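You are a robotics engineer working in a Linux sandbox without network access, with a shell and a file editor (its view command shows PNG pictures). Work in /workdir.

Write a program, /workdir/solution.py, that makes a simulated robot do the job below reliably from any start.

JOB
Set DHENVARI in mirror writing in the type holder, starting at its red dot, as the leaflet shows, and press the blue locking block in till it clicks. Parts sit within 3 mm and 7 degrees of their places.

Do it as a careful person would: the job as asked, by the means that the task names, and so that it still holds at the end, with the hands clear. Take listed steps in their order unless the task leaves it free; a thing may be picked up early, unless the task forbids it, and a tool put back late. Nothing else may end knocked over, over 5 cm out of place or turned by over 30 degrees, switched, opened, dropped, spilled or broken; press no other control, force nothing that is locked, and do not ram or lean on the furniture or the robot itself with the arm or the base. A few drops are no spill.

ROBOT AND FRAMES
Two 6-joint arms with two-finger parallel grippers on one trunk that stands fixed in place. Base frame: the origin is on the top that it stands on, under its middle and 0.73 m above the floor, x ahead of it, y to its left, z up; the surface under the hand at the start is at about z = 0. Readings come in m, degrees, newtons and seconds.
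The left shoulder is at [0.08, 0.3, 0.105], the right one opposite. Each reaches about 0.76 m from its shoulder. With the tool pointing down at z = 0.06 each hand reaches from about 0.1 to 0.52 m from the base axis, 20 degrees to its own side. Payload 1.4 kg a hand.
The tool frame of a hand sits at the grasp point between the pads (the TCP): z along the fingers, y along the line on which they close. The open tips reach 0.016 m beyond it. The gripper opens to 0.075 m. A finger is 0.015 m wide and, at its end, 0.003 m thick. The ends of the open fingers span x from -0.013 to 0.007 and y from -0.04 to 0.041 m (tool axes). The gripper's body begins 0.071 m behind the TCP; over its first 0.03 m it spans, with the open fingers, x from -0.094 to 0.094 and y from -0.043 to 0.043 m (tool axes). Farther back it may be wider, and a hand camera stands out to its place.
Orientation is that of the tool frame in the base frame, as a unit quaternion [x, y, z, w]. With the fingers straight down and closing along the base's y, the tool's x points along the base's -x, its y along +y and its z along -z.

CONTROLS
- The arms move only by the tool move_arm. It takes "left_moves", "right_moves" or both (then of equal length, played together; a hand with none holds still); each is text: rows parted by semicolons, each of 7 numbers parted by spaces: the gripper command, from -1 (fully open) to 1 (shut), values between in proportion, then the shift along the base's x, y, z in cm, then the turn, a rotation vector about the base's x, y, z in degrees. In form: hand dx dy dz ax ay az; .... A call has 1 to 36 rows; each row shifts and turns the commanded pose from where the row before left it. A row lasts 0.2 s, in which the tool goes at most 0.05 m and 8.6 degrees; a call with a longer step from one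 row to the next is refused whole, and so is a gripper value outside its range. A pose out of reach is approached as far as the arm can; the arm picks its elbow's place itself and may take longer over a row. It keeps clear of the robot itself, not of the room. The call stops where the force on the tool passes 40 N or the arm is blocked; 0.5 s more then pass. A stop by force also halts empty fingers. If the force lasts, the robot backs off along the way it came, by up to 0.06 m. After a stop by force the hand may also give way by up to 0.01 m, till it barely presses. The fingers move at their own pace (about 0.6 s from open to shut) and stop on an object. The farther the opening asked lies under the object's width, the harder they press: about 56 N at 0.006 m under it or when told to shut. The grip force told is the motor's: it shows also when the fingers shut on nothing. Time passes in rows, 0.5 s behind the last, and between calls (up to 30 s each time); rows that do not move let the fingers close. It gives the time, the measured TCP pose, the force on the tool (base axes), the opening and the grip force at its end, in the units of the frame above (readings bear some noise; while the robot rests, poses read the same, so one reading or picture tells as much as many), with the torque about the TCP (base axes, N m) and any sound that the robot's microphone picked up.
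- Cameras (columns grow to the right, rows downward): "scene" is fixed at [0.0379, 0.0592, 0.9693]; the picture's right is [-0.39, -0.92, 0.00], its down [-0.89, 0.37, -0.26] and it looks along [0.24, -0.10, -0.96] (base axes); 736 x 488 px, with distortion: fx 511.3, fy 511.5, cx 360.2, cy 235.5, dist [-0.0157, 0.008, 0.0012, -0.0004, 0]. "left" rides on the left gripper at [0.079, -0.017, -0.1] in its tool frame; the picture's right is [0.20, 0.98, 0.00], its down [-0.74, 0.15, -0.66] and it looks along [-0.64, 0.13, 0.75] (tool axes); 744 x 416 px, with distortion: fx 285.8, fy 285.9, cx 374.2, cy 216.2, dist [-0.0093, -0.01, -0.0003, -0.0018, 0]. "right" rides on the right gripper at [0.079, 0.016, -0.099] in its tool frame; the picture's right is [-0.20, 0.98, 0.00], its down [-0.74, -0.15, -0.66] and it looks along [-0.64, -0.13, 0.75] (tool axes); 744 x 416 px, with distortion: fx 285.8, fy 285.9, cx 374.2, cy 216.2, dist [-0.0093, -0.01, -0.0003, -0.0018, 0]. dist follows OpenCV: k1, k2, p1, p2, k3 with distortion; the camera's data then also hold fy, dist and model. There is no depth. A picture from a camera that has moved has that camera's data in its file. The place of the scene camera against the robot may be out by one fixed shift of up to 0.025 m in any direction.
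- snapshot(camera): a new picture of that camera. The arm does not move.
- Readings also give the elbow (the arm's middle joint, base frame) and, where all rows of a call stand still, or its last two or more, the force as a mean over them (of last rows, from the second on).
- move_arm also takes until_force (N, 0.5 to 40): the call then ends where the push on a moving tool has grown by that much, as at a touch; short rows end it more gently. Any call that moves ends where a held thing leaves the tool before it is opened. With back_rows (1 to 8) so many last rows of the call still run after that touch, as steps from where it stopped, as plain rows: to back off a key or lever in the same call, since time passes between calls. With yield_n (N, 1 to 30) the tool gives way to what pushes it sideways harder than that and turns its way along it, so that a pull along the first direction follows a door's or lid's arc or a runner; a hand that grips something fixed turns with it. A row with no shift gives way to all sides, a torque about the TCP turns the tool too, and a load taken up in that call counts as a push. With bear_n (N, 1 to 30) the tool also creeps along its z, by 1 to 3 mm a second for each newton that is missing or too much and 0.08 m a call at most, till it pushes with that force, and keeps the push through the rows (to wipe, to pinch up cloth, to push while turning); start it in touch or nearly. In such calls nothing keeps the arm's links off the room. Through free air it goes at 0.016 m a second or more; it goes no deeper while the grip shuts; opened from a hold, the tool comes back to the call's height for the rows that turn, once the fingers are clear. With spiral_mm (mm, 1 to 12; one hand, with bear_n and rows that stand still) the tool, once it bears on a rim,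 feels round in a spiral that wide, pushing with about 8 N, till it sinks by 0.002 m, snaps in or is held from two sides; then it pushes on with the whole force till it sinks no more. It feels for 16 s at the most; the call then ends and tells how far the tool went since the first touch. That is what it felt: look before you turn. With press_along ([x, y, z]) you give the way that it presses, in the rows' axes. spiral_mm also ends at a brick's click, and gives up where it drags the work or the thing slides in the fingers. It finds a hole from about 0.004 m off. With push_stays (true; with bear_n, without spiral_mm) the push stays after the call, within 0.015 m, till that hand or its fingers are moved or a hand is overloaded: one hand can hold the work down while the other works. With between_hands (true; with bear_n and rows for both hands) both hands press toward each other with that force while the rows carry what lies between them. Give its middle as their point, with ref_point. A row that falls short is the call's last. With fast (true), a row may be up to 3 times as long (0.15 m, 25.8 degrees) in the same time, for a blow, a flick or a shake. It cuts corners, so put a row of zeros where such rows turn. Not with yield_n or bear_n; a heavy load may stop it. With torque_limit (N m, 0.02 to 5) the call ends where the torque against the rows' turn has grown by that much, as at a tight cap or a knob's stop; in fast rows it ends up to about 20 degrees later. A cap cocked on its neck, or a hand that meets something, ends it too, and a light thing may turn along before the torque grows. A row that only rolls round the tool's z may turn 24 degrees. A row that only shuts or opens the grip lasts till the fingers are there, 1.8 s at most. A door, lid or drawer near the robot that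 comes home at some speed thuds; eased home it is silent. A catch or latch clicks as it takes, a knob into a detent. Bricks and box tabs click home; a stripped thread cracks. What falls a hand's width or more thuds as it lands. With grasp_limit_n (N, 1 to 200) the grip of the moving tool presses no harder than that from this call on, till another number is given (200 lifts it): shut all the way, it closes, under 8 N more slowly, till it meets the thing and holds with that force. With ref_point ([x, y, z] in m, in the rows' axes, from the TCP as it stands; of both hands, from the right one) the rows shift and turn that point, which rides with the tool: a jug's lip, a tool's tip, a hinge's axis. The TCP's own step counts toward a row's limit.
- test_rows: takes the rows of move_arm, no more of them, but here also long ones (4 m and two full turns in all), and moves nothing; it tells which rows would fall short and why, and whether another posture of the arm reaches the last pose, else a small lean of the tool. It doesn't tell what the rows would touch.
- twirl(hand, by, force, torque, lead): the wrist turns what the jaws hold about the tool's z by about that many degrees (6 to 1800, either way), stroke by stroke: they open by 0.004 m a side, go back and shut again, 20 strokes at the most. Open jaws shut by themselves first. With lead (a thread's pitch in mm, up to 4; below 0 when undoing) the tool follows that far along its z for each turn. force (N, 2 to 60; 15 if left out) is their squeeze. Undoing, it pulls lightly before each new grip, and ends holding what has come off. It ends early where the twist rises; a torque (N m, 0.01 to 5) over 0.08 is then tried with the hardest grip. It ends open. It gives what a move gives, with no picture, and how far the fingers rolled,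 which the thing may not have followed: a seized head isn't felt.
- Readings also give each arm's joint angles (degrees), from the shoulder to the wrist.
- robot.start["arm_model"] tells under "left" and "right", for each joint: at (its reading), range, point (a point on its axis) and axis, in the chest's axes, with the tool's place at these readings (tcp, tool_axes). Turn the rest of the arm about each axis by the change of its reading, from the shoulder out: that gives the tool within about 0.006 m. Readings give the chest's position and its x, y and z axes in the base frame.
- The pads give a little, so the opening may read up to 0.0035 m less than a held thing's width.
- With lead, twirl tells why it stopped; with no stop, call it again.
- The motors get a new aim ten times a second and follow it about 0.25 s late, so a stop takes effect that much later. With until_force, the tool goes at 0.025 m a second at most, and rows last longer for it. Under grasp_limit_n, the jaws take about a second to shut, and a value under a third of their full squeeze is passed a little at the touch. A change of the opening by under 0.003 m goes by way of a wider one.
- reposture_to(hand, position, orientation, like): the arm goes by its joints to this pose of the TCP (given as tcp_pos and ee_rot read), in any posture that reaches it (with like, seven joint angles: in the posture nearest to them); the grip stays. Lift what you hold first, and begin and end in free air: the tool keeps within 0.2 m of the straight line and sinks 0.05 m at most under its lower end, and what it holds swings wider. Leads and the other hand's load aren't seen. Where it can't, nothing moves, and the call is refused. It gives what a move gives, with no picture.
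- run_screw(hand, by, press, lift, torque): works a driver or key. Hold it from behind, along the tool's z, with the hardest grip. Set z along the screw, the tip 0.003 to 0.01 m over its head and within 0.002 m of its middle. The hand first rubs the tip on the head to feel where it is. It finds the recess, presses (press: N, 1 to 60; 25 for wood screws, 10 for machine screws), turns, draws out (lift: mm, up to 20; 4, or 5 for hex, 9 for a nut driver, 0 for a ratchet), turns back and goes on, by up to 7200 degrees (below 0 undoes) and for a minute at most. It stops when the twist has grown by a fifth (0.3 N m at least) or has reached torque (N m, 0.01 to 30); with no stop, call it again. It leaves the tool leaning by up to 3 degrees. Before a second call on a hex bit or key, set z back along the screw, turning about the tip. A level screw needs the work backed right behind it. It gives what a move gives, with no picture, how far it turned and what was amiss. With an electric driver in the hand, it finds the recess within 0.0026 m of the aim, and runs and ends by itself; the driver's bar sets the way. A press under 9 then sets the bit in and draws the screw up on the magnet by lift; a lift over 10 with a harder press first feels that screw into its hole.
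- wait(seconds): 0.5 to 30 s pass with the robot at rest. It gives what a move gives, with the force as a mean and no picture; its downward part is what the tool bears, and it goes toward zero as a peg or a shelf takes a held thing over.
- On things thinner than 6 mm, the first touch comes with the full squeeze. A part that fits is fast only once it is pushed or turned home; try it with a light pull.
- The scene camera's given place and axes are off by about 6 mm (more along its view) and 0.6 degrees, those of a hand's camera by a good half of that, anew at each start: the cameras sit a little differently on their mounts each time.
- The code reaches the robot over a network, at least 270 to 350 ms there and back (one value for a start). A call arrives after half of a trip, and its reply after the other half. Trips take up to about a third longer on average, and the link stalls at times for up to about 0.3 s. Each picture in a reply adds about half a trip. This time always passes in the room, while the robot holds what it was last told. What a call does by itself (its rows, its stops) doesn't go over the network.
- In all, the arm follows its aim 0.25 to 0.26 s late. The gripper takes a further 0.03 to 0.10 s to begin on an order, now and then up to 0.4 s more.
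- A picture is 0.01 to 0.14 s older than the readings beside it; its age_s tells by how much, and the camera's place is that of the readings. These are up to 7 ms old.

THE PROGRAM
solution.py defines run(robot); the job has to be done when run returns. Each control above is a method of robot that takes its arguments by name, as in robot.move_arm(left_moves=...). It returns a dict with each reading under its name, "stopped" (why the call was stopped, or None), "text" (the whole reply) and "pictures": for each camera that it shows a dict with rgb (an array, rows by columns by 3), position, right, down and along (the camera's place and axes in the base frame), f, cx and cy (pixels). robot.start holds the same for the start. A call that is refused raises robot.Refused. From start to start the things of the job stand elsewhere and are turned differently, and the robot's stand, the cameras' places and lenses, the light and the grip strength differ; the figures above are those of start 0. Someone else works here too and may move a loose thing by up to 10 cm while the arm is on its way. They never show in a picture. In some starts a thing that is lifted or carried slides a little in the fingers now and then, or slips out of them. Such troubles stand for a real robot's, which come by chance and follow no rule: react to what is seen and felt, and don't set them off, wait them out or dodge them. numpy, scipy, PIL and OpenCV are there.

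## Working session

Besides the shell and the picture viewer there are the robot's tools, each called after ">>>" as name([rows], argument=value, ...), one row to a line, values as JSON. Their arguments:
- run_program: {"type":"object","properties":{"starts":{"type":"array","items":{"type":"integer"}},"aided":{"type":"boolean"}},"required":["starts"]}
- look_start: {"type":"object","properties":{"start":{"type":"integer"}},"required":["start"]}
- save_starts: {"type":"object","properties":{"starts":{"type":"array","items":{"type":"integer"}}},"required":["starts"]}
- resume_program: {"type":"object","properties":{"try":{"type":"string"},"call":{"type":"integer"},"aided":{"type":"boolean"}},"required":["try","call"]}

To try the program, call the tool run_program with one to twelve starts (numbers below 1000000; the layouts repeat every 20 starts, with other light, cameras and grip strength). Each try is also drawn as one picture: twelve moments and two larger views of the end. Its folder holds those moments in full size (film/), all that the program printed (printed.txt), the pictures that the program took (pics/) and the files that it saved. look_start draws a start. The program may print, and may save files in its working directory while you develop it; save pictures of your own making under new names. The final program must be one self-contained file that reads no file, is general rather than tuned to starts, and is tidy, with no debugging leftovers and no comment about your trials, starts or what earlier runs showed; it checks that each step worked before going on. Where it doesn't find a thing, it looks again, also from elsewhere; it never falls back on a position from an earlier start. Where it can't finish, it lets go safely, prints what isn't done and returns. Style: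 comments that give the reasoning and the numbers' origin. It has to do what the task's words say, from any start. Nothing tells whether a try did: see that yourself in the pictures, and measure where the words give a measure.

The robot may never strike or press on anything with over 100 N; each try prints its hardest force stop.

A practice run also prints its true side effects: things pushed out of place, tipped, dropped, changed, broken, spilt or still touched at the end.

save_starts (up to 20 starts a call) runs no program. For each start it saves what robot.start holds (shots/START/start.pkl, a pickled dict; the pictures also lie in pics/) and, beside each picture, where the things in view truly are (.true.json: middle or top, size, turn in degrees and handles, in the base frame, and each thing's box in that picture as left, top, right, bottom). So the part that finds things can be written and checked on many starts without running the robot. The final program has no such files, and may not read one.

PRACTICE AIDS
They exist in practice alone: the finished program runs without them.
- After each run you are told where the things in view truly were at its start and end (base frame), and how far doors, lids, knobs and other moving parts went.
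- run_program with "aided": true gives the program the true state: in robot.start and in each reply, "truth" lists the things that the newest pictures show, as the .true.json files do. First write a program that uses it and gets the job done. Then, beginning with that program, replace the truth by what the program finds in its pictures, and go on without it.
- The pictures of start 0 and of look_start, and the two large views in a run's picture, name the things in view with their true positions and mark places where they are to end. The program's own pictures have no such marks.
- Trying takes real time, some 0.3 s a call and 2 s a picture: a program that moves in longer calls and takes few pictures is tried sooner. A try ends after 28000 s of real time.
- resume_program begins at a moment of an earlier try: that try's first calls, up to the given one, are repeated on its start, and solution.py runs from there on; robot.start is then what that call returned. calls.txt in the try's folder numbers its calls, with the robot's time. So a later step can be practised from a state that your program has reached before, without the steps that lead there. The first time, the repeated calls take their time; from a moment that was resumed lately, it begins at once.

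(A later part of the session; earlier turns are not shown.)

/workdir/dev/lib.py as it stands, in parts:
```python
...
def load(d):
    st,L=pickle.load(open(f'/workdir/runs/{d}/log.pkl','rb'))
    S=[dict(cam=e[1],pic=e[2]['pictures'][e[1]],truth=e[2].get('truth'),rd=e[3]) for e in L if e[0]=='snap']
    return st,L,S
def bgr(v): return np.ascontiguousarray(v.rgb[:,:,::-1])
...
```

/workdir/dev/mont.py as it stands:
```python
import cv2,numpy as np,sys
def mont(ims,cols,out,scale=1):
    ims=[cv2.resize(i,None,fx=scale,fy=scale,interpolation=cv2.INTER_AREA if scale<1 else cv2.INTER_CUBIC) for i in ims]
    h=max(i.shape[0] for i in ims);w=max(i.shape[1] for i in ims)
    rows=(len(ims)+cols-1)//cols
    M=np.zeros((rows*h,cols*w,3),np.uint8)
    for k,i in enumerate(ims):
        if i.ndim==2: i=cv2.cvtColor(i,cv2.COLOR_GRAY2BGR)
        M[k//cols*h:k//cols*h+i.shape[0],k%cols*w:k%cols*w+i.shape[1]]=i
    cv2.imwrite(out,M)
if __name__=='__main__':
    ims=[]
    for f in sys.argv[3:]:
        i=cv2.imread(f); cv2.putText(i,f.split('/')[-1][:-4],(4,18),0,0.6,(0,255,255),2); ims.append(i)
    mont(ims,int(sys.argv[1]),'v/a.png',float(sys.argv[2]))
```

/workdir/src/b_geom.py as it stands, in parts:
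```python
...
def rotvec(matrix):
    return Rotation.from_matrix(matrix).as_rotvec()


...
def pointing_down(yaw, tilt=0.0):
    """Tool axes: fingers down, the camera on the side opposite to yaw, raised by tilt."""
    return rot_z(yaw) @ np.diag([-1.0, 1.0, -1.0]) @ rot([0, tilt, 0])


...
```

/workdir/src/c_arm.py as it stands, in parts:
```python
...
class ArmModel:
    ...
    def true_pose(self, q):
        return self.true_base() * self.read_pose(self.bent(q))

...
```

```bash
cd /workdir; cat src/c_arm.py; cat dev/lib.py; cat dev/t1.py; cat dev/base.py
```

```text
# ------------------------------------------------------------------------------- arm model
JOINTS = [0, 1, 3, 4, 5, 6]            # the third entry of the robot's lists is no joint
WRIST = np.array([-44, 0, -166]) * MM  # where the last two axes meet, in tool axes
LINK_MASSES = np.array([1.2, 1.0, 0.45, 0.4, 0.8])   # rough; only the sag's shape rests on them
# What is not known of an arm, as slices of one vector, and how large it may be (data sheet).
OFFSETS, SAG, BASE, MOUNT = slice(0, 6), slice(6, 12), slice(12, 18), slice(18, 24)
ERROR_SIZES = np.r_[np.array([1, 1, 1, 2.5, 1.5, 2.5]) * DEG, np.array([0.01, 0.15, 0.2, 0.8, 0.8, 0.01]) * DEG,
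                    np.array([15, 15, 5]) * MM, np.array([0.2, 0.2, 1.5]) * DEG, [3.5 * MM] * 3, [0.35 * DEG] * 3]
# What one picture's camera pose may differ from the calibrated model (play in the gears).
PLAY = np.diag(np.r_[[0.6 * MM] * 3, [0.2 * DEG] * 3] ** 2)


class ArmModel:
    """Kinematics of one arm, both as the motors read it and as calibrated against the kit."""

    def __init__(self, start, hand):
        model = start["arm_model"][hand]
        chest = Pose(start["chest position"], np.array(start["chest axes"]).T)
        axes = np.array(model["axis"])[JOINTS] @ chest.R.T
        self.axes = axes / norm(axes)[:, None]
        self.points = chest.apply(np.array(model["point"])[JOINTS])
        self.rest = np.radians(model["at"])[JOINTS]
        self.range = np.radians(model["range"])[JOINTS]
        self.tool = chest * Pose(model["tcp"], Rotation.from_matrix(np.array(model["tool_axes"]).T).as_matrix())
        self.mount = self.tool.inverse() * View(start["pictures"][hand]).pose
        self.base = Pose()                # first guess of the robot's frame in the kit's frame
        self.errors = np.zeros(len(ERROR_SIZES))
        self.covariance = np.diag(ERROR_SIZES ** 2)
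        self.sightings = []               # (joint angles, camera pose, information, pull)
        self.mount_sighting = (np.zeros((6, 6)), np.zeros(6))

    def chain(self, q):
        """The tool's pose, and each joint's axis and point, in the robot's frame."""
        R, p = np.eye(3), np.zeros(3)
        axes, points = np.empty((6, 3)), np.empty((6, 3))
        for j, angle in enumerate(q - self.rest):
            axes[j], points[j] = R @ self.axes[j], R @ self.points[j] + p
            R = R @ rot(self.axes[j] * angle)
            p = points[j] - R @ self.points[j]
        return Pose(p, R) * self.tool, axes, points

    def read_pose(self, q):
        return self.chain(q)[0]

    def solve(self, pose, q=None):
        """Joint angles at which the motors read this pose (elbow up), or None."""
        if q is None:
            wrist = pose.apply(WRIST) - self.points[0]
            q = np.array([np.arctan2(wrist[1], wrist[0]) * self.axes[0][2], 25 * DEG, 77 * DEG, 78 * DEG, 90 * DEG, 0])
            x_axis = self.read_pose(q).R.T @ pose.R[:, 0]
            q[5] = np.arctan2(x_axis[1], x_axis[0]) * (self.axes[5] @ self.tool.R[:, 2])
        for _ in range(25):
            tool, axes, points = self.chain(q)
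            miss = pose.minus(tool)
            if np.abs(miss).max() < 1e-5:
                return q
            rates = np.vstack([np.cross(axes, tool.p - points).T, axes.T])
            step = np.linalg.solve(rates.T @ rates + 1e-7 * np.eye(6), rates.T @ miss)
            q = q + step * min(1, 0.5 / np.abs(step).max())
        return None

    def margin(self, q):
        """How far the joints are from their stops, and the elbow from being straight."""
        if q is None:
            return -np.inf
        return min((q - self.range[:, 0]).min(), (self.range[:, 1] - q).min(), q[2] - 20 * DEG)

    def gravity_torques(self, q):
        tool, axes, points = self.chain(q)
        centres = np.vstack([(points[1:5] + points[2:6]) / 2, tool.apply([-0.04, 0, -0.09])])
        beyond = np.triu(np.ones((6, 6)))[:, 1:] * LINK_MASSES
        levers = beyond @ centres - beyond.sum(1)[:, None] * points
        return -9.81 * (levers[:, 1] * axes[:, 0] - levers[:, 0] * axes[:, 1])

    def true_base(self):
        """The robot's frame in the kit's frame; its error turns about the shoulder."""
        return (self.base * Pose(self.points[0])).moved(self.errors[BASE]) * Pose(-self.points[0])

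    def true_mount(self):
        return self.mount.moved(self.errors[MOUNT])

    def bent(self, q):
        return q + self.errors[OFFSETS] + self.errors[SAG] * self.gravity_torques(q)

    def true_pose(self, q):
        return self.true_base() * self.read_pose(self.bent(q))

    def true_solve(self, pose, q=None):
        """Motor angles that truly put the tool at this pose in the kit's frame, or None."""
        bent = self.solve(self.true_base().inverse() * pose, None if q is None else self.bent(q))
        if bent is None:
            return None
        q = bent - self.errors[OFFSETS]
        return q + bent - self.bent(q)

    def camera(self, q):
        """The camera's pose in the kit's frame, and its rates with the arm's errors (6 x 24)."""
        base, torques = self.true_base(), self.gravity_torques(q)
        tool, axes, points = self.chain(q + self.errors[OFFSETS] + self.errors[SAG] * torques)
        tool, axes, points = base * tool, axes @ base.R.T, base.apply(points)
        camera = tool * self.true_mount()
        rates = np.zeros((6, len(self.errors)))
        rates[:, OFFSETS] = np.vstack([np.cross(axes, camera.p - points).T, axes.T])
        rates[:, SAG] = rates[:, OFFSETS] * torques
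        rates[:, BASE] = np.eye(6)
        rates[:3, BASE][:, 3:] = -cross_matrix(camera.p - base.apply(self.points[0]))
        rates[:, MOUNT] = np.kron(np.eye(2), tool.R)
        return camera, rates

    def calibrate(self):
        """Least-squares estimate of the arm's errors from all its sightings of the kit."""
        for _ in range(2):
            info = np.diag(ERROR_SIZES ** -2.0)
            pull = -info @ self.errors
            info[MOUNT, MOUNT] += self.mount_sighting[0]
            pull[MOUNT] += self.mount_sighting[1] - self.mount_sighting[0] @ self.errors[MOUNT]
            for q, seen, seen_info, seen_pull in self.sightings:
                camera, rates = self.camera(q)
                soften = np.linalg.inv(np.eye(6) + seen_info @ PLAY)
                info += rates.T @ soften @ seen_info @ rates
                pull += rates.T @ soften @ (seen_info @ seen.minus(camera) + seen_pull)
            self.covariance = np.linalg.inv(info)
            self.errors = self.errors + self.covariance @ pull
import glob,pickle,sys,time
sys.path.insert(0,'/workdir/dev')
from mont import mont
for f in sorted(glob.glob('/workdir/src/*.py')): exec(compile(open(f).read(),f,'exec'))
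np.set_printoptions(precision=2,suppress=True,linewidth=190)
def load(d):
    st,L=pickle.load(open(f'/workdir/runs/{d}/log.pkl','rb'))
    S=[dict(cam=e[1],pic=e[2]['pictures'][e[1]],truth=e[2].get('truth'),rd=e[3]) for e in L if e[0]=='snap']
    return st,L,S
def bgr(v): return np.ascontiguousarray(v.rgb[:,:,::-1])
def dline(im,v,a,b,col=(0,255,255),k=1):
    P=np.linspace(a,b,40);ok=((P-v.pose.p)@v.pose.R)[:,2]>0.03
    uv=(v.project(P[ok])+0.5)*k-0.5
    if len(uv)>1: cv2.polylines(im,[np.round(uv*16).astype(np.int32)],False,col,1,cv2.LINE_AA,4)
from lib import *
def calib(d,h,verbose=False,passes=2):
    st,L,S=load(d);m=ArmModel(st,h);S=[s for s in S if s['cam']==h]
    T={t['name']:t for t in st['truth']};c=T['type kit board']['centre'];org=np.array([c[0]-.04,c[1],0])
    m.base=Pose(-org)
    for s in S:
        v=s['v']=View(s['pic']);s['org']=org
        s['q']=m.solve(v.pose*m.mount.inverse(),np.radians(s['rd'][h+'_joint angles'])[JOINTS])
        s['dots']=find_red_dots(v)
    S.sort(key=lambda s:-len(s['dots']))
    for p in range(passes):
        new=[]
        for s in S:
            v=s['v'];v.free[:]=1
            for H in gripper_hulls(s['rd'][h+'_opening']): v.at(m.true_mount()).hide(H,4 if p else 12)
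            cam,A=m.camera(s['q']);v.pose=cam;t=time.time()
            r=fit_kit(v,A@m.covariance@A.T+PLAY*(1 if p==0 else 4));s['r']=r
            if r is None: continue
            v.pose=r[0]
            if verbose:
                tw=r[0].minus(cam); dt=(r[0]*m.true_mount().inverse()).p-m.true_pose(s['q']).p
                print(p,len(s['dots']),'share %.2f'%r[3],tw[:3]*1e3,np.degrees(tw[3:]),'tcp',dt*1e3,'sd',np.sqrt(np.diag(np.linalg.inv(r[1]+np.eye(6)*100)))[:3]*1e3,'%.2fs'%(time.time()-t))
            if r[3]>0.5:
                if p==0: m.sightings.append((s['q'],)+r[:3]);m.calibrate()
                else: new.append((s['q'],)+r[:3])
        if p: m.sightings=new;m.calibrate()
    return m,S
if __name__=='__main__':
    m,S=calib(sys.argv[1],sys.argv[2],True)
    e=m.errors;print(np.degrees(e[OFFSETS]),np.degrees(e[SAG]),e[BASE][:3]*1e3,np.degrees(e[BASE][3:]),e[MOUNT][:3]*1e3,np.degrees(e[MOUNT][3:]))
    ims=[]
    for s in S[:4]:
        im=bgr(s['v'])
        for a,b in kit_edges(s['v'].pose.p): dline(im,s['v'],a,b)
        ims.append(im)
    mont(ims,2,'v/a.png')
import numpy as np, pickle, time, cv2
from scipy.spatial.transform import Rotation as Rot
np.set_printoptions(precision=4,suppress=True,linewidth=170)
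JI=[0,1,3,4,5,6]
def rot(v):
    return cv2.Rodrigues(np.asarray(v,float))[0]
def rvec(R):
    return Rot.from_matrix(R).as_rotvec()
def down(yaw,tilt=0,side=0):
    return rot([0,0,np.radians(yaw)])@np.diag([-1.,1,-1])@rot([0,np.radians(tilt),0])@rot([np.radians(side),0,0])
class Kin:
    def __init__(s,st,h):
        m=st['arm_model'][h]; c=np.array(st['chest position'])
        s.ax=np.array(m['axis'])[JI]; s.ax/=np.linalg.norm(s.ax,axis=1)[:,None]
        s.pt=np.array(m['point'])[JI]+c; s.q0=np.radians(m['at'])[JI]; s.rng=np.radians(m['range'])[JI]
        s.p0=np.array(m['tcp'])+c; s.R0=Rot.from_matrix(np.array(m['tool_axes']).T).as_matrix()
    def fk(s,q,jac=False):
        R=np.eye(3);t=np.zeros(3);A=[];P=[]
        for ax,p,a in zip(s.ax,s.pt,q-s.q0):
            A.append(R@ax);P.append(R@p+t)
            Rj=rot(ax*a); t=t+R@(p-Rj@p);R=R@Rj
        p=R@s.p0+t;R=R@s.R0
        if not jac: return p,R
        A=np.array(A);P=np.array(P)
        return p,R,np.vstack([np.cross(A,p-P).T,A.T]),P
    def ik(s,p,R,q=None):
        if q is None:
            q=np.radians([0,25,77,78,90,0.])
            w=p+R@[-0.044,0,-0.166]-s.pt[0]; az=np.arctan2(w[1],w[0])
            q[0]=az*s.ax[0][2]
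            Rr=s.fk(q)[1]; x=Rr.T@R[:,0]; q[5]=np.arctan2(x[1],x[0])*(s.ax[5]@s.R0[:,2])
        q=q.copy()
        for i in range(30):
            pp,RR,J,_=s.fk(q,True)
            e=np.r_[p-pp,rvec(R@RR.T)]
            if np.abs(e).max()<1e-6: return q
            d=np.linalg.solve(J.T@J+1e-7*np.eye(6),J.T@e)
            q+=d*min(1,0.4/np.abs(d).max())
        return None
    def margin(s,q):
        if q is None: return -99
        return np.degrees(min((q-s.rng[:,0]).min(),(s.rng[:,1]-q).min(),q[2]-np.radians(25)))
class Bot:
    def __init__(s,robot):
        s.r=robot; st=robot.start; s.last=st; s.log=[]
        s.k={h:Kin(st,h) for h in('left','right')}
        s.q={h:s.k[h].ik(np.array(st[h+'_tcp_pos']),Rot.from_quat(st[h+'_ee_rot']).as_matrix()) for h in s.k}
        s.g={h:-1 for h in s.k}
    def rows(s,h,qs):
        out=[];p,R=s.k[h].fk(s.q[h])
        for q in qs:
            p2,R2=s.k[h].fk(q); out.append(np.r_[s.g[h],(p2-p)*100,np.degrees(rvec(R2@R.T))]);p,R=p2,R2
        return np.array(out)
    def goq(s,tg,lim=(4.5,8.2),hold=0,**kw):
        n=1
        while True:
            rows={h:s.rows(h,[s.q[h]+(q-s.q[h])*(i+1)/n for i in range(n)]) for h,q in tg.items()}
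            if all(np.linalg.norm(r[:,1:4],axis=1).max()<lim[0] and np.linalg.norm(r[:,4:],axis=1).max()<lim[1] for r in rows.values()): break
            n+=1
        for h in rows:
            rows[h]=np.vstack([rows[h]]+[np.r_[s.g[h],np.zeros(6)]]*hold)
        r=s.r.move_arm(**{h+'_moves':';'.join(' '.join('%.4f'%v for v in x) for x in rw) for h,rw in rows.items()},**kw)
        s.q.update(tg); s.last=r
        s.log.append(('move',{h:s.q[h].copy() for h in s.q},dict(r),kw))
        return r
    def snap(s,c):
        r=s.r.snapshot(camera=c); s.log.append(('snap',c,dict(r),dict(s.last)));return r
    def err(s,h):
        p,R=s.k[h].fk(s.q[h]);r=s.last
        return (r[h+'_tcp_pos']-p)*1000,np.degrees(rvec(Rot.from_quat(r[h+'_ee_rot']).as_matrix()@R.T))
```

```bash
cd /workdir; cat dev/t2.py dev/t3.py dev/t4.py dev/mont.py dev/fing.py dev/e2.py dev/e3.py dev/e4.py; ls start0/pics shots/0 shots/0/pics; cat shots/6/pics/000_scene.true.json | head -c 2500
```

```text
from t1 import *
import collections
ALL=[]
for d in('003_start0','003_start11','003_start18'):
    for h in HANDS:
        m,S=calib(d,h);e=m.errors
        print(d,h,np.degrees(e[OFFSETS]),np.degrees(e[SAG]),e[BASE][:3]*1e3,np.degrees(e[BASE][3:]),e[MOUNT][:3]*1e3,np.degrees(e[MOUNT][3:]),'min share',min(s['r'][3] for s in S if s['r']))
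        ALL.append((d,h,m,S))
pickle.dump([(d,h,m,[dict(v=s['v'],q=s['q'],org=s['org'],truth=s['truth'],rd=s['rd']) for s in S]) for d,h,m,S in ALL],open('dev/all.pkl','wb'))
E=collections.defaultdict(list)
for d,h,m,S in ALL:
    for s in S:
        v=s['v'];ed=kit_edges(v.pose.p);P,N,O=edge_pieces(v,ed,14)
        if len(P)<12: continue
        off,st=edge_peaks(v,v.log_colour(),v.project(P),N,2.5,keep=1)
        J=-np.einsum('ni,nij->nj',N,v.pixel_rates(P))[:,:3]
        for o,j,of,w in zip(O,J,off[:,0],st[:,0]):
            a,b=ed[o];ax=0 if a[0]==b[0] else 1
            if w>0.5:E[('xy'[ax],round(a[ax]*1e3,1),round(a[2]*1e3))].append((j[ax]/1e3,j[2]/1e3,of))
for k in sorted(E):
    A=np.array(E[k]);w=np.ones(len(A))
    for i in range(5):
        x=np.linalg.lstsq(A[:,:2]*w[:,None],A[:,2]*w,rcond=None)[0];r=A[:,2]-A[:,:2]@x;w=1/np.sqrt(1+(r/.5)**2)
    print(k,len(A),'shift mm',x,'med res px %.2f'%np.median(np.abs(r)))
from lib import *
ALL=pickle.load(open('dev/all.pkl','rb'))
res=0.1e-3;g=np.arange(-120,120)*res+res/2
X,Y=np.meshgrid(g,-g);out=[];TT={}
for L in 'dhenvarios':
    C=[]
    for d,h,m,S in ALL:
        for s in S:
            t=[t for t in s['truth'] if t['name']==f'letter {L} slug']
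            if not t or t[0]['tilt']: continue
            t=t[0];v=s['v'];P=Pose(np.array(t['centre'])-s['org'],rot_z(t['yaw']*DEG)).apply(np.stack([X,Y,X*0+.012],-1))
            r=v.pose.p-P[120,120]
            if norm(r)<0.19 and r[2]/norm(r)>0.65 and v.sees(P[::60,::60],8).all():
                im=sample(v.rgb.astype(np.float32),v.project(P))[...,:2].mean(-1);lo,hi=np.percentile(im[40:200,70:170],[10,95]);C.append(np.clip((im-lo)/(hi-lo),0,1).astype(np.float32))
    ref=np.mean(C,0);mask=np.zeros((240,240),np.uint8);w=int(t['size'][0]*5e3) if isinstance(t,dict) else 75;mask[25:215,125-w:115+w]=1
    for it in range(3):
        A=[];W=[]
        for c in C:
            try:
                cc,M=cv2.findTransformECC(ref*mask,c,np.eye(2,3,dtype=np.float32),cv2.MOTION_EUCLIDEAN,(3,50,1e-5),mask,9)
                if cc>.85: A.append(cv2.warpAffine(c,M,(240,240),flags=cv2.INTER_LINEAR|cv2.WARP_INVERSE_MAP));W.append(M)
            except cv2.error: pass
        if A: ref=np.mean(A,0)
    TT[L]=ref;ys,xs=np.nonzero((ref>.5)&(mask>0));print(L,len(C),len(A),'x',(xs.min()-120)/10,(xs.max()-119)/10,'y',(120-ys.min())/10,(119-ys.max())/10)
    out.append((ref*255).astype(np.uint8))
pickle.dump(TT,open('dev/tmpl.pkl','wb'))
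mont(out,5,'v/a.png',1.25)
from lib import *
TT=pickle.load(open('dev/tmpl.pkl','rb'))
for L,t in TT.items():
    m=(t>.52).astype(np.uint8);n,lab,st,c=cv2.connectedComponentsWithStats(m);m=(lab==1+np.argmax(st[1:,4])).astype(np.uint8)
    cs,_=cv2.findContours(m,cv2.RETR_CCOMP,cv2.CHAIN_APPROX_NONE)
    ys,xs=np.nonzero(m);cx=(xs.min()+xs.max())/2;cy=(ys.min()+ys.max())/2
    print(L,[[(round((x-cx)/10,1),round((cy-y)/10,1)) for x,y in cv2.approxPolyDP(c,3.5,True)[:,0].tolist()] for c in cs])
ALL=pickle.load(open('dev/all.pkl','rb'));ims=[]
for d,h,m,S in ALL:
    med=np.median([s['v'].rgb.mean(-1) for s in S[:6]],0).astype(np.float32)
    v=S[0]['v'].at(m.true_mount());op=S[0]['rd'][h+'_opening']
    for sg in(-1,1):
        uv=v.project([0,sg*(op/2+.001),.016]);c=cv2.resize(cv2.getRectSubPix(med,(41,41),tuple(uv)),None,fx=6,fy=6,interpolation=cv2.INTER_CUBIC)
        c=cv2.cvtColor(np.clip(c*1.8,0,255).astype(np.uint8),cv2.COLOR_GRAY2BGR);cv2.circle(c,(123,123),3,(0,0,255),-1);ims.append(c)
    print(h,np.sqrt(np.diag(m.covariance))[MOUNT][:3]*1e3)
mont(ims,4,'v/a.png')
import cv2,numpy as np,sys
def mont(ims,cols,out,scale=1):
    ims=[cv2.resize(i,None,fx=scale,fy=scale,interpolation=cv2.INTER_AREA if scale<1 else cv2.INTER_CUBIC) for i in ims]
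    h=max(i.shape[0] for i in ims);w=max(i.shape[1] for i in ims)
    rows=(len(ims)+cols-1)//cols
    M=np.zeros((rows*h,cols*w,3),np.uint8)
    for k,i in enumerate(ims):
        if i.ndim==2: i=cv2.cvtColor(i,cv2.COLOR_GRAY2BGR)
        M[k//cols*h:k//cols*h+i.shape[0],k%cols*w:k%cols*w+i.shape[1]]=i
    cv2.imwrite(out,M)
if __name__=='__main__':
    ims=[]
    for f in sys.argv[3:]:
        i=cv2.imread(f); cv2.putText(i,f.split('/')[-1][:-4],(4,18),0,0.6,(0,255,255),2); ims.append(i)
    mont(ims,int(sys.argv[1]),'v/a.png',float(sys.argv[2]))
from fit2 import *
st,L,S=load('005_start11')
def hulls(op):
    out=[]
    for sg in(-1,1):
        pts=[]
        for z,x0,x1,t in((0.016,-.005,.003,.002),(0.0,-.012,.006,.006),(-.03,-.04,.007,.016),(-.052,-.08,.007,.027),(-.066,-.09,.007,.027)):
            pts+=[(x,sg*(op/2+y),z) for x in(x0,x1) for y in(0,t)]
        out.append(np.array(pts))
    out.append(np.array([(x,y,z) for x in(-.09,.008) for y in(-.05,.05) for z in(-.062,-.1)]))
    return out
ims=[]
for i in(4,5,8,9,12,13):
    s=S[i];h=s['cam'];c=Cam(s['pic']);mt,mR=mount(h);c.t=mt+([-.0042,.0014,-.004] if h=='right' else [-.003,.0012,0]);c.R=mR
    im=bgr(s['pic']);im=(255*(im/255)**0.6).astype(np.uint8)
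    for H in hulls(s['rd'][h+'_opening']):
        cv2.polylines(im,[cv2.convexHull(c.proj(H).astype(np.int32))],True,(0,255,255))
    ims.append(im[130:,60:700])
mont(ims,2,'v/a.png',1.25)
def run(robot):
    b=Bot(robot); rng=np.random.default_rng(1); t0=time.time()
    P={'right':np.array([0.303,-0.04,0.08]),'left':np.array([0.303,0.3,0.08])};R={'right':down(90),'left':down(-90)}
    def to(d,hold=0,lim=(4.5,8.2),**kw):
        return b.goq({h:b.k[h].ik(P[h]+np.array(d)/1000,R[h]) for h in P},lim=lim,hold=hold,**kw)
    to([0,0,30],lim=(7,16),fast=True); to([0,0,0])
    for i in range(3): to([0,0,0])
    to([0,0,0],hold=10)
    for ax in range(3):
        for v in (1,2,3,4,6,5,4,3,2,0,-2,0):
            d=np.zeros(3);d[ax]=v;to(d)
    for i in range(12):
        to(rng.uniform(-15,15,3),lim=(0.4,8)); 
    pickle.dump((robot.start,b.log),open('log.pkl','wb'))
def run(robot):
    b=Bot(robot); O=[]
    def to(h,p,R,hold=0,lim=(4.5,8.2),**kw):
        q=b.k[h].ik(np.array(p),R); assert b.k[h].margin(q)>0,(p,b.k[h].margin(q))
        r=b.goq({h:q},lim=lim,hold=hold,**kw); e=b.err(h)
        O.append(f"{h} {np.array(p)*1000} err {np.round(e[0],1)} {np.round(e[1],1)} F {r[h+'_wrist_force']} {r['stopped']} op {r[h+'_opening']} {r[h+'_gripper_force']}")
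        return r
    F=dict(lim=(7,16),fast=True)
    # left camera looks at right gripper
    to('left',[0.30,0.06,0.16],down(-90,-48),**F)
    for yaw in (0,90,135):
        to('right',[0.30,-0.12,0.10],down(yaw),**F); b.snap('left')
    to('right',[0.33,-0.10,0.10],down(0),**F); b.snap('left')
    to('left',[0.30,0.3,0.1],down(0),**F)
    for g in (-1,-0.5,0,0.3,0.6,1):
        b.g['right']=g;b.g['left']=g;b.goq(dict(b.q),hold=3); b.snap('right');b.snap('left'); O.append(str((g,b.last['right_opening'],b.last['left_opening'])))
    # press on the holder's top, then push against its near side
    R=down(90)
    to('right',[0.278,-0.03,0.075],R,**F); b.snap('right')
    for z in (0.06,0.055,0.05,0.045,0.04,0.03,0.02,0.01,0.0,0.03,0.05,0.06): to('right',[0.278,-0.03,z],R,hold=1)
    to('right',[0.303,0.0,0.06],R); b.snap('right')
    for z in (0.05,0.045,0.04,0.035,0.03,0.042): to('right',[0.303,0.0,z],R,hold=1)
    b.snap('right')
    for x in (0.31,0.32,0.33,0.345,0.303): to('right',[x,0.0,0.042],R,hold=1)
    for y in (-0.05,-0.06,-0.07,-0.08,-0.095,-0.05): to('right',[0.303,y,0.042],R,hold=1)
    to('right',[0.303,-0.05,0.1],R); b.snap('right')
    open('out.txt','w').write('\n'.join(O))
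    pickle.dump((robot.start,b.log),open('log.pkl','wb'))
def run(robot):
    b=Bot(robot); rng=np.random.default_rng(1); O=[]
    P={'right':np.array([0.303,-0.04,0.08]),'left':np.array([0.303,0.3,0.08])};R={'right':down(90),'left':down(-90)}
    def meas(h):
        r=b.last
        return b.k[h].ik(np.array(r[h+'_tcp_pos']),Rot.from_quat(r[h+'_ee_rot']).as_matrix(),np.radians(r[h+'_joint angles'])[JI])
    def path(qs,tag):
        q0={h:meas(h) for h in P};c0=dict(b.q)
        rows={h:b.rows(h,qs[h]) for h in P}
        r=robot.move_arm(**{h+'_moves':';'.join(' '.join('%.4f'%v for v in x) for x in rw) for h,rw in rows.items()})
        b.last=r
        for h in P:
            b.q[h]=qs[h][-1]; O.append((tag,h,c0[h],q0[h],np.array(qs[h]),meas(h),r['clock']))
    base={h:b.k[h].ik(P[h],R[h]) for h in P}
    b.goq(base)
    # single-row steps of all joints, same direction, then reversed
    for size in (0.25,0.6):
        for sg in (1,-1):
            d=np.radians([1,1,-1,1,1,1])*size*sg
            for i in range(int(3.0/size)): path({h:[b.q[h]+d] for h in P},'step%.2f'%size)
    # runs of different speed
    for n,size in ((2,3),(4,3),(10,3),(1,2)):
        for rep in range(3):
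            sg=rng.choice([-1,1],6)
            path({h:list(np.linspace(b.q[h],base[h]-np.radians(size*sg/2),4)[1:]) for h in P},'back')
            path({h:list(np.linspace(b.q[h],base[h]+np.radians(size*sg/2),n+1)[1:]) for h in P},'run%d'%n)
    # decaying dither about the aim
    for amps in ([1.6,-1.4,1.2,-1.0,0.8,-0.6,0.4,0],[1.3,1.3,-1.1,-1.1,.9,.9,-.7,-.7,.5,.5,0]):
        for rep in range(6):
            t={h:base[h]+np.radians(rng.uniform(-1,1,6)) for h in P}
            path({h:[t[h]+np.radians(a)*np.array([.5,1,-1,.8,.7,.7]) for a in amps] for h in P},'dith%d'%len(amps))
    pickle.dump((robot.start,O),open('log.pkl','wb'))
shots/0:
pics
start.pkl

shots/0/pics:
000_left.json
000_left.png
000_left.true.json
000_right.json
000_right.png
000_right.true.json
000_scene.json
000_scene.png
000_scene.true.json

start0/pics:
000_left.json
000_left.png
000_right.json
000_right.png
000_scene.json
000_scene.png
{"time_s": 0.0, "things": [{"name": "letter d slug", "centre": [0.217, 0.294, 0.024], "size": [0.015, 0.02, 0.024], "yaw": 34.0, "tilt": 0, "foot_top_z": [0.012, 0.036], "box": [296, 193, 308, 207]}, {"name": "letter h slug", "centre": [0.181, 0.103, 0.01], "size": [0.015, 0.02, 0.024], "yaw": 66.0, "tilt": 90, "foot_top_z": [0.0, 0.02], "box": [320, 261, 332, 273]}, {"name": "letter e slug", "centre": [0.382, 0.318, 0.024], "size": [0.013, 0.02, 0.024], "yaw": -88.0, "tilt": 0, "foot_top_z": [0.012, 0.036], "box": [358, 166, 368, 178]}, {"name": "letter n slug", "centre": [0.42, -0.145, 0.024], "size": [0.015, 0.02, 0.024], "yaw": 39.0, "tilt": 0, "foot_top_z": [0.012, 0.036]}, {"name": "letter v slug", "centre": [0.19, 0.006, 0.012], "size": [0.014, 0.02, 0.024], "yaw": 37.0, "tilt": 0, "foot_top_z": [0.0, 0.024], "box": [345, 289, 357, 305]}, {"name": "letter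 a slug", "centre": [0.27, 0.22, 0.024], "size": [0.016, 0.02, 0.024], "yaw": 24.0, "tilt": 0, "foot_top_z": [0.012, 0.036], "box": [332, 205, 344, 220]}, {"name": "letter r slug", "centre": [0.255, -0.276, 0.024], "size": [0.014, 0.02, 0.024], "yaw": -25.0, "tilt": 0, "foot_top_z": [0.012, 0.036], "box": [455, 385, 467, 401]}, {"name": "letter i slug", "centre": [0.179, -0.059, 0.004], "size": [0.008, 0.02, 0.024], "yaw": -21.0, "tilt": 90, "foot_top_z": [0.0, 0.008], "box": [355, 320, 369, 332]}, {"name": "locking block", "centre": [0.415, -0.318, 0.023], "size": [0.018, 0.02, 0.021], "yaw": -1.0, "tilt": 0, "foot_top_z": [0.012, 0.033], "box": [543, 364, 560, 384]}, {"name": "letter o slug", "centre": [0.368, -0.19, 0.024], "size": [0.016, 0.02, 0.024], "yaw": -90.0, "tilt": 0, "foot_top_z": [0.012, 0.036], "box": [481, 328, 494, 340]}, {"name": "blue t-shirt", "centre": [0.605, -0.392, 0.044], "corners": [[0.515, -0.321, 0.003], [0.54, -0.54, 0.007], [0.69, -0.493, 0.002], [0.668, -0.317, 0.061]], "top_z": 0.144, "box": [594, 290, 739, 452]}, {"name": "orange polishing cloth", "centre": [0.566, 0.451, 0.021], "corners": [[0.534, 0.587, 0.008], [0.515, 0.371, 0.015], [0.658, 0.38, 0.002], [0.642, 0.499, 0.019]], "top_z": 0.06, "box": [365, 97, 448, 146]}, {"name": "type kit board", "centre": [0.343, 0.005, 0.018], "size": [0.72, 0.26, 0.036], "yaw": -90.0, "tilt": 0, "foot_top_z": [0.0, 0.036], "box": [289, 150, 593, 449]}, {"name": "type holder", "centre": [0.348, 0.005, 0.023], "size": [0.173, 0.17, 0.022], "yaw": -90.0, "tilt": 0, "foot_top_z": [0.012, 0.034], "box": [364, 236, 451, 315]}, {"n
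```

View /workdir/start0/pics/000_scene.png

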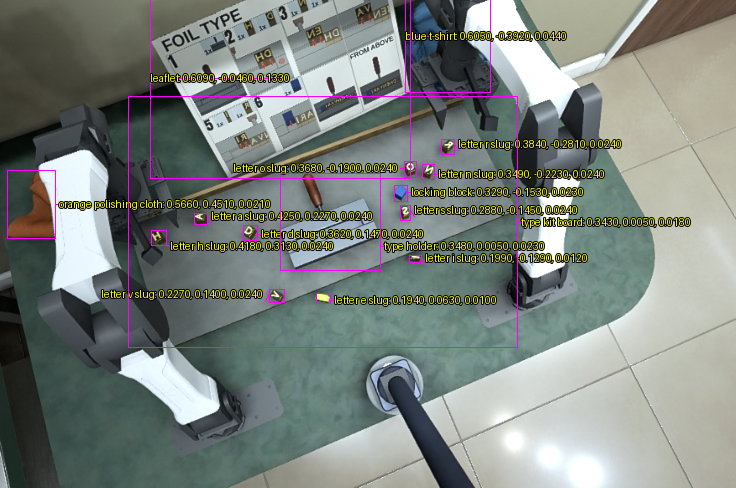

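```bash
cd /workdir; export OMP_NUM_THREADS=1 OPENBLAS_NUM_THREADS=1; ls runs/*/pics | head -40; cat > dev/t5.py <<'E'
from lib import *
ALL=pickle.load(open('dev/all.pkl','rb'))
d,h,m,S=ALL[1]
print(d,h,len(S))
ims=[]
for s in S[:20]:
    ims.append(bgr(s['v']))
    p=m.true_pose(s['q']);print(p.p*1e3,np.degrees(rotvec(p.R@pointing_down(0).T)))
mont(ims,4,'v/a.png',0.5)
E
python dev/t5.py
```

```text
runs/002_start0/pics:
000_left.json
000_left.png
000_right.json
000_right.png
000_scene.json
000_scene.png
009_right.json
009_right.png

runs/003_start0/pics:
000_left.json
000_left.png
000_right.json
000_right.png
000_scene.json
000_scene.png
002_left.json
002_left.png
003_right.json
003_right.png
006_left.json
006_left.png
007_right.json
007_right.png
009_left.json
009_left.png
010_right.json
010_right.png
013_left.json
013_left.png
014_right.json
014_right.png
016_left.json
016_left.png
017_right.json
017_right.png
020_left.json
020_left.png
021_right.json
003_start0 right 20
[11.65 37.33 83.22] [ 18.63   0.51 163.33]
[-40.49 -43.68 122.83] [  2.92   4.66 169.52]
[ -1.06 -26.4  121.19] [-0.29  2.65 85.78]
[-80.28  -2.69  78.86] [ -1.27   0.7  -34.98]
[-62.77  41.57 113.77] [ -2.48   0.62 -46.61]
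[-44.46 -84.64  77.3 ] [-0.27  4.   89.99]
[  81.13 -119.82   97.32] [-0.49  2.46 25.95]
[ 28.16  13.93 108.96] [ -2.06   0.99 -46.11]
[-82.09  36.18  97.34] [  1.15   1.3  101.43]
[ 91.44 -53.23  77.01] [  2.04   2.65 156.9 ]
[ -58.06 -333.18  102.07] [ 0.3  -0.22 -3.82]
[  97.11 -325.9    85.16] [  0.27   2.36 -17.2 ]
[  -3.93 -332.51  107.67] [ -0.92   3.39 -85.95]
[ -41.46 -308.19  125.76] [ 1.34  2.19 55.85]
[  42.99 -337.71   96.18] [ 2.23  2.24 78.4 ]
[  17.8  -329.02   79.59] [ 2.43  2.56 80.94]
[ -28.29 -312.23   84.89] [-6.03  2.04 26.05]
[ -86.57 -343.96   87.17] [ 1.73  1.83 91.99]
[ -18.73 -324.17  102.31] [  0.39   3.1  -26.83]
[  73.74 -340.94  110.71] [  0.12   2.57 -47.7 ]
```

View /workdir/v/a.png

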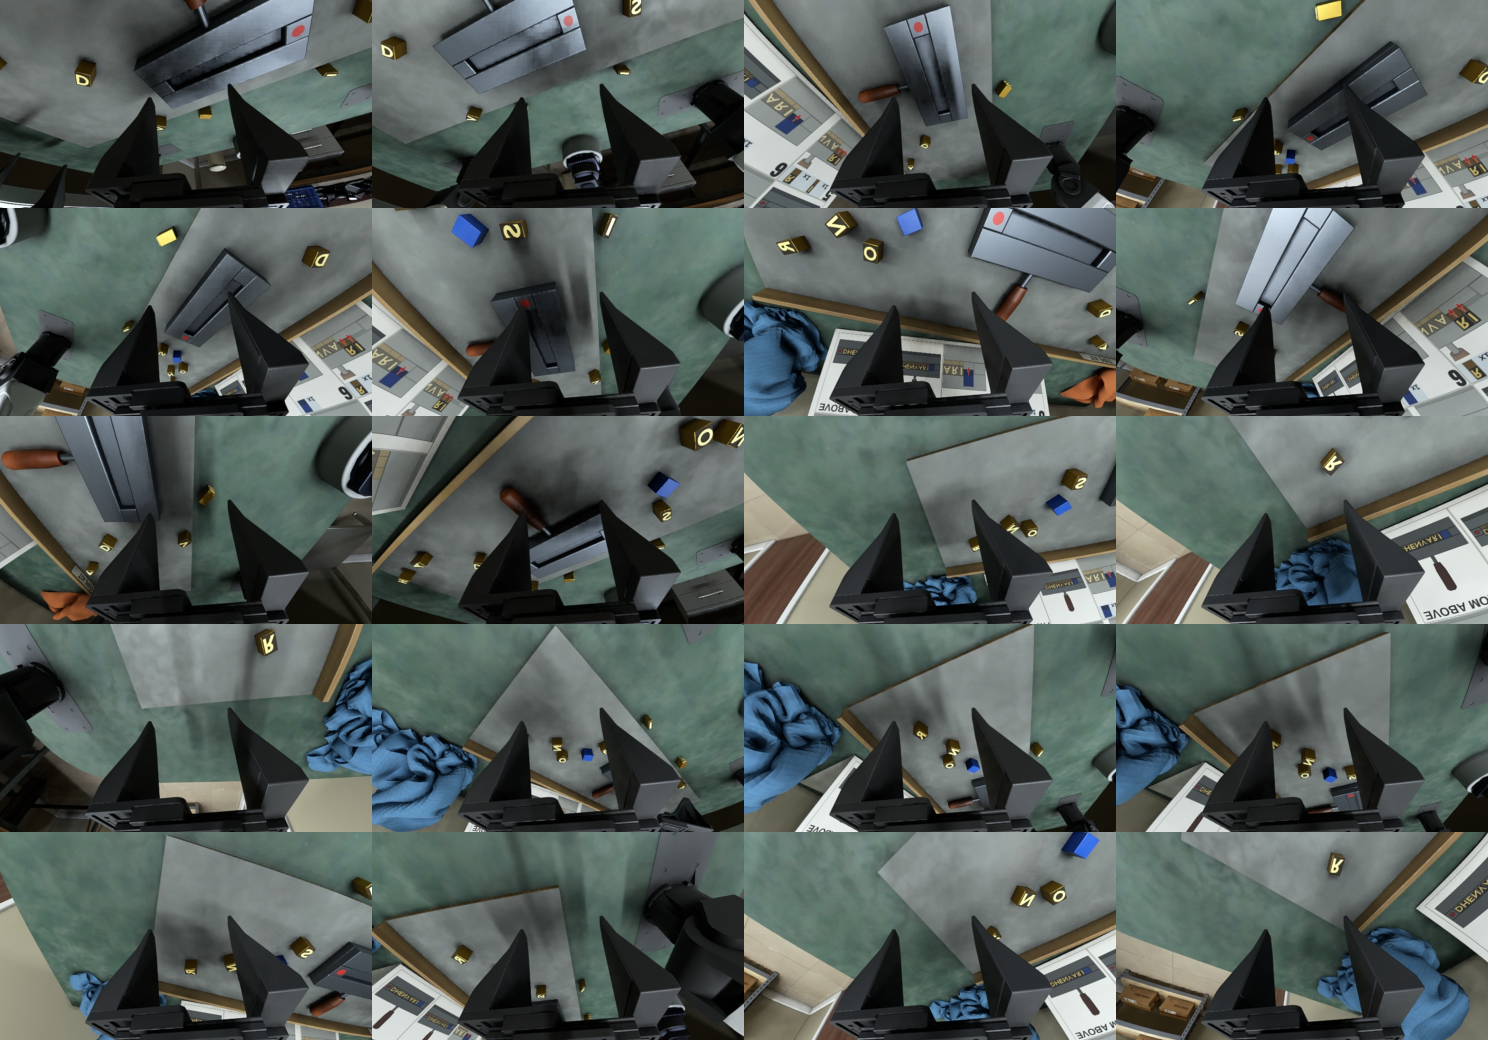

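```bash
cd /workdir; python dev/mont.py 4 0.5 $(for i in $(seq 0 19); do echo shots/$i/pics/000_left.png; done)
```

```text
(no output)
```

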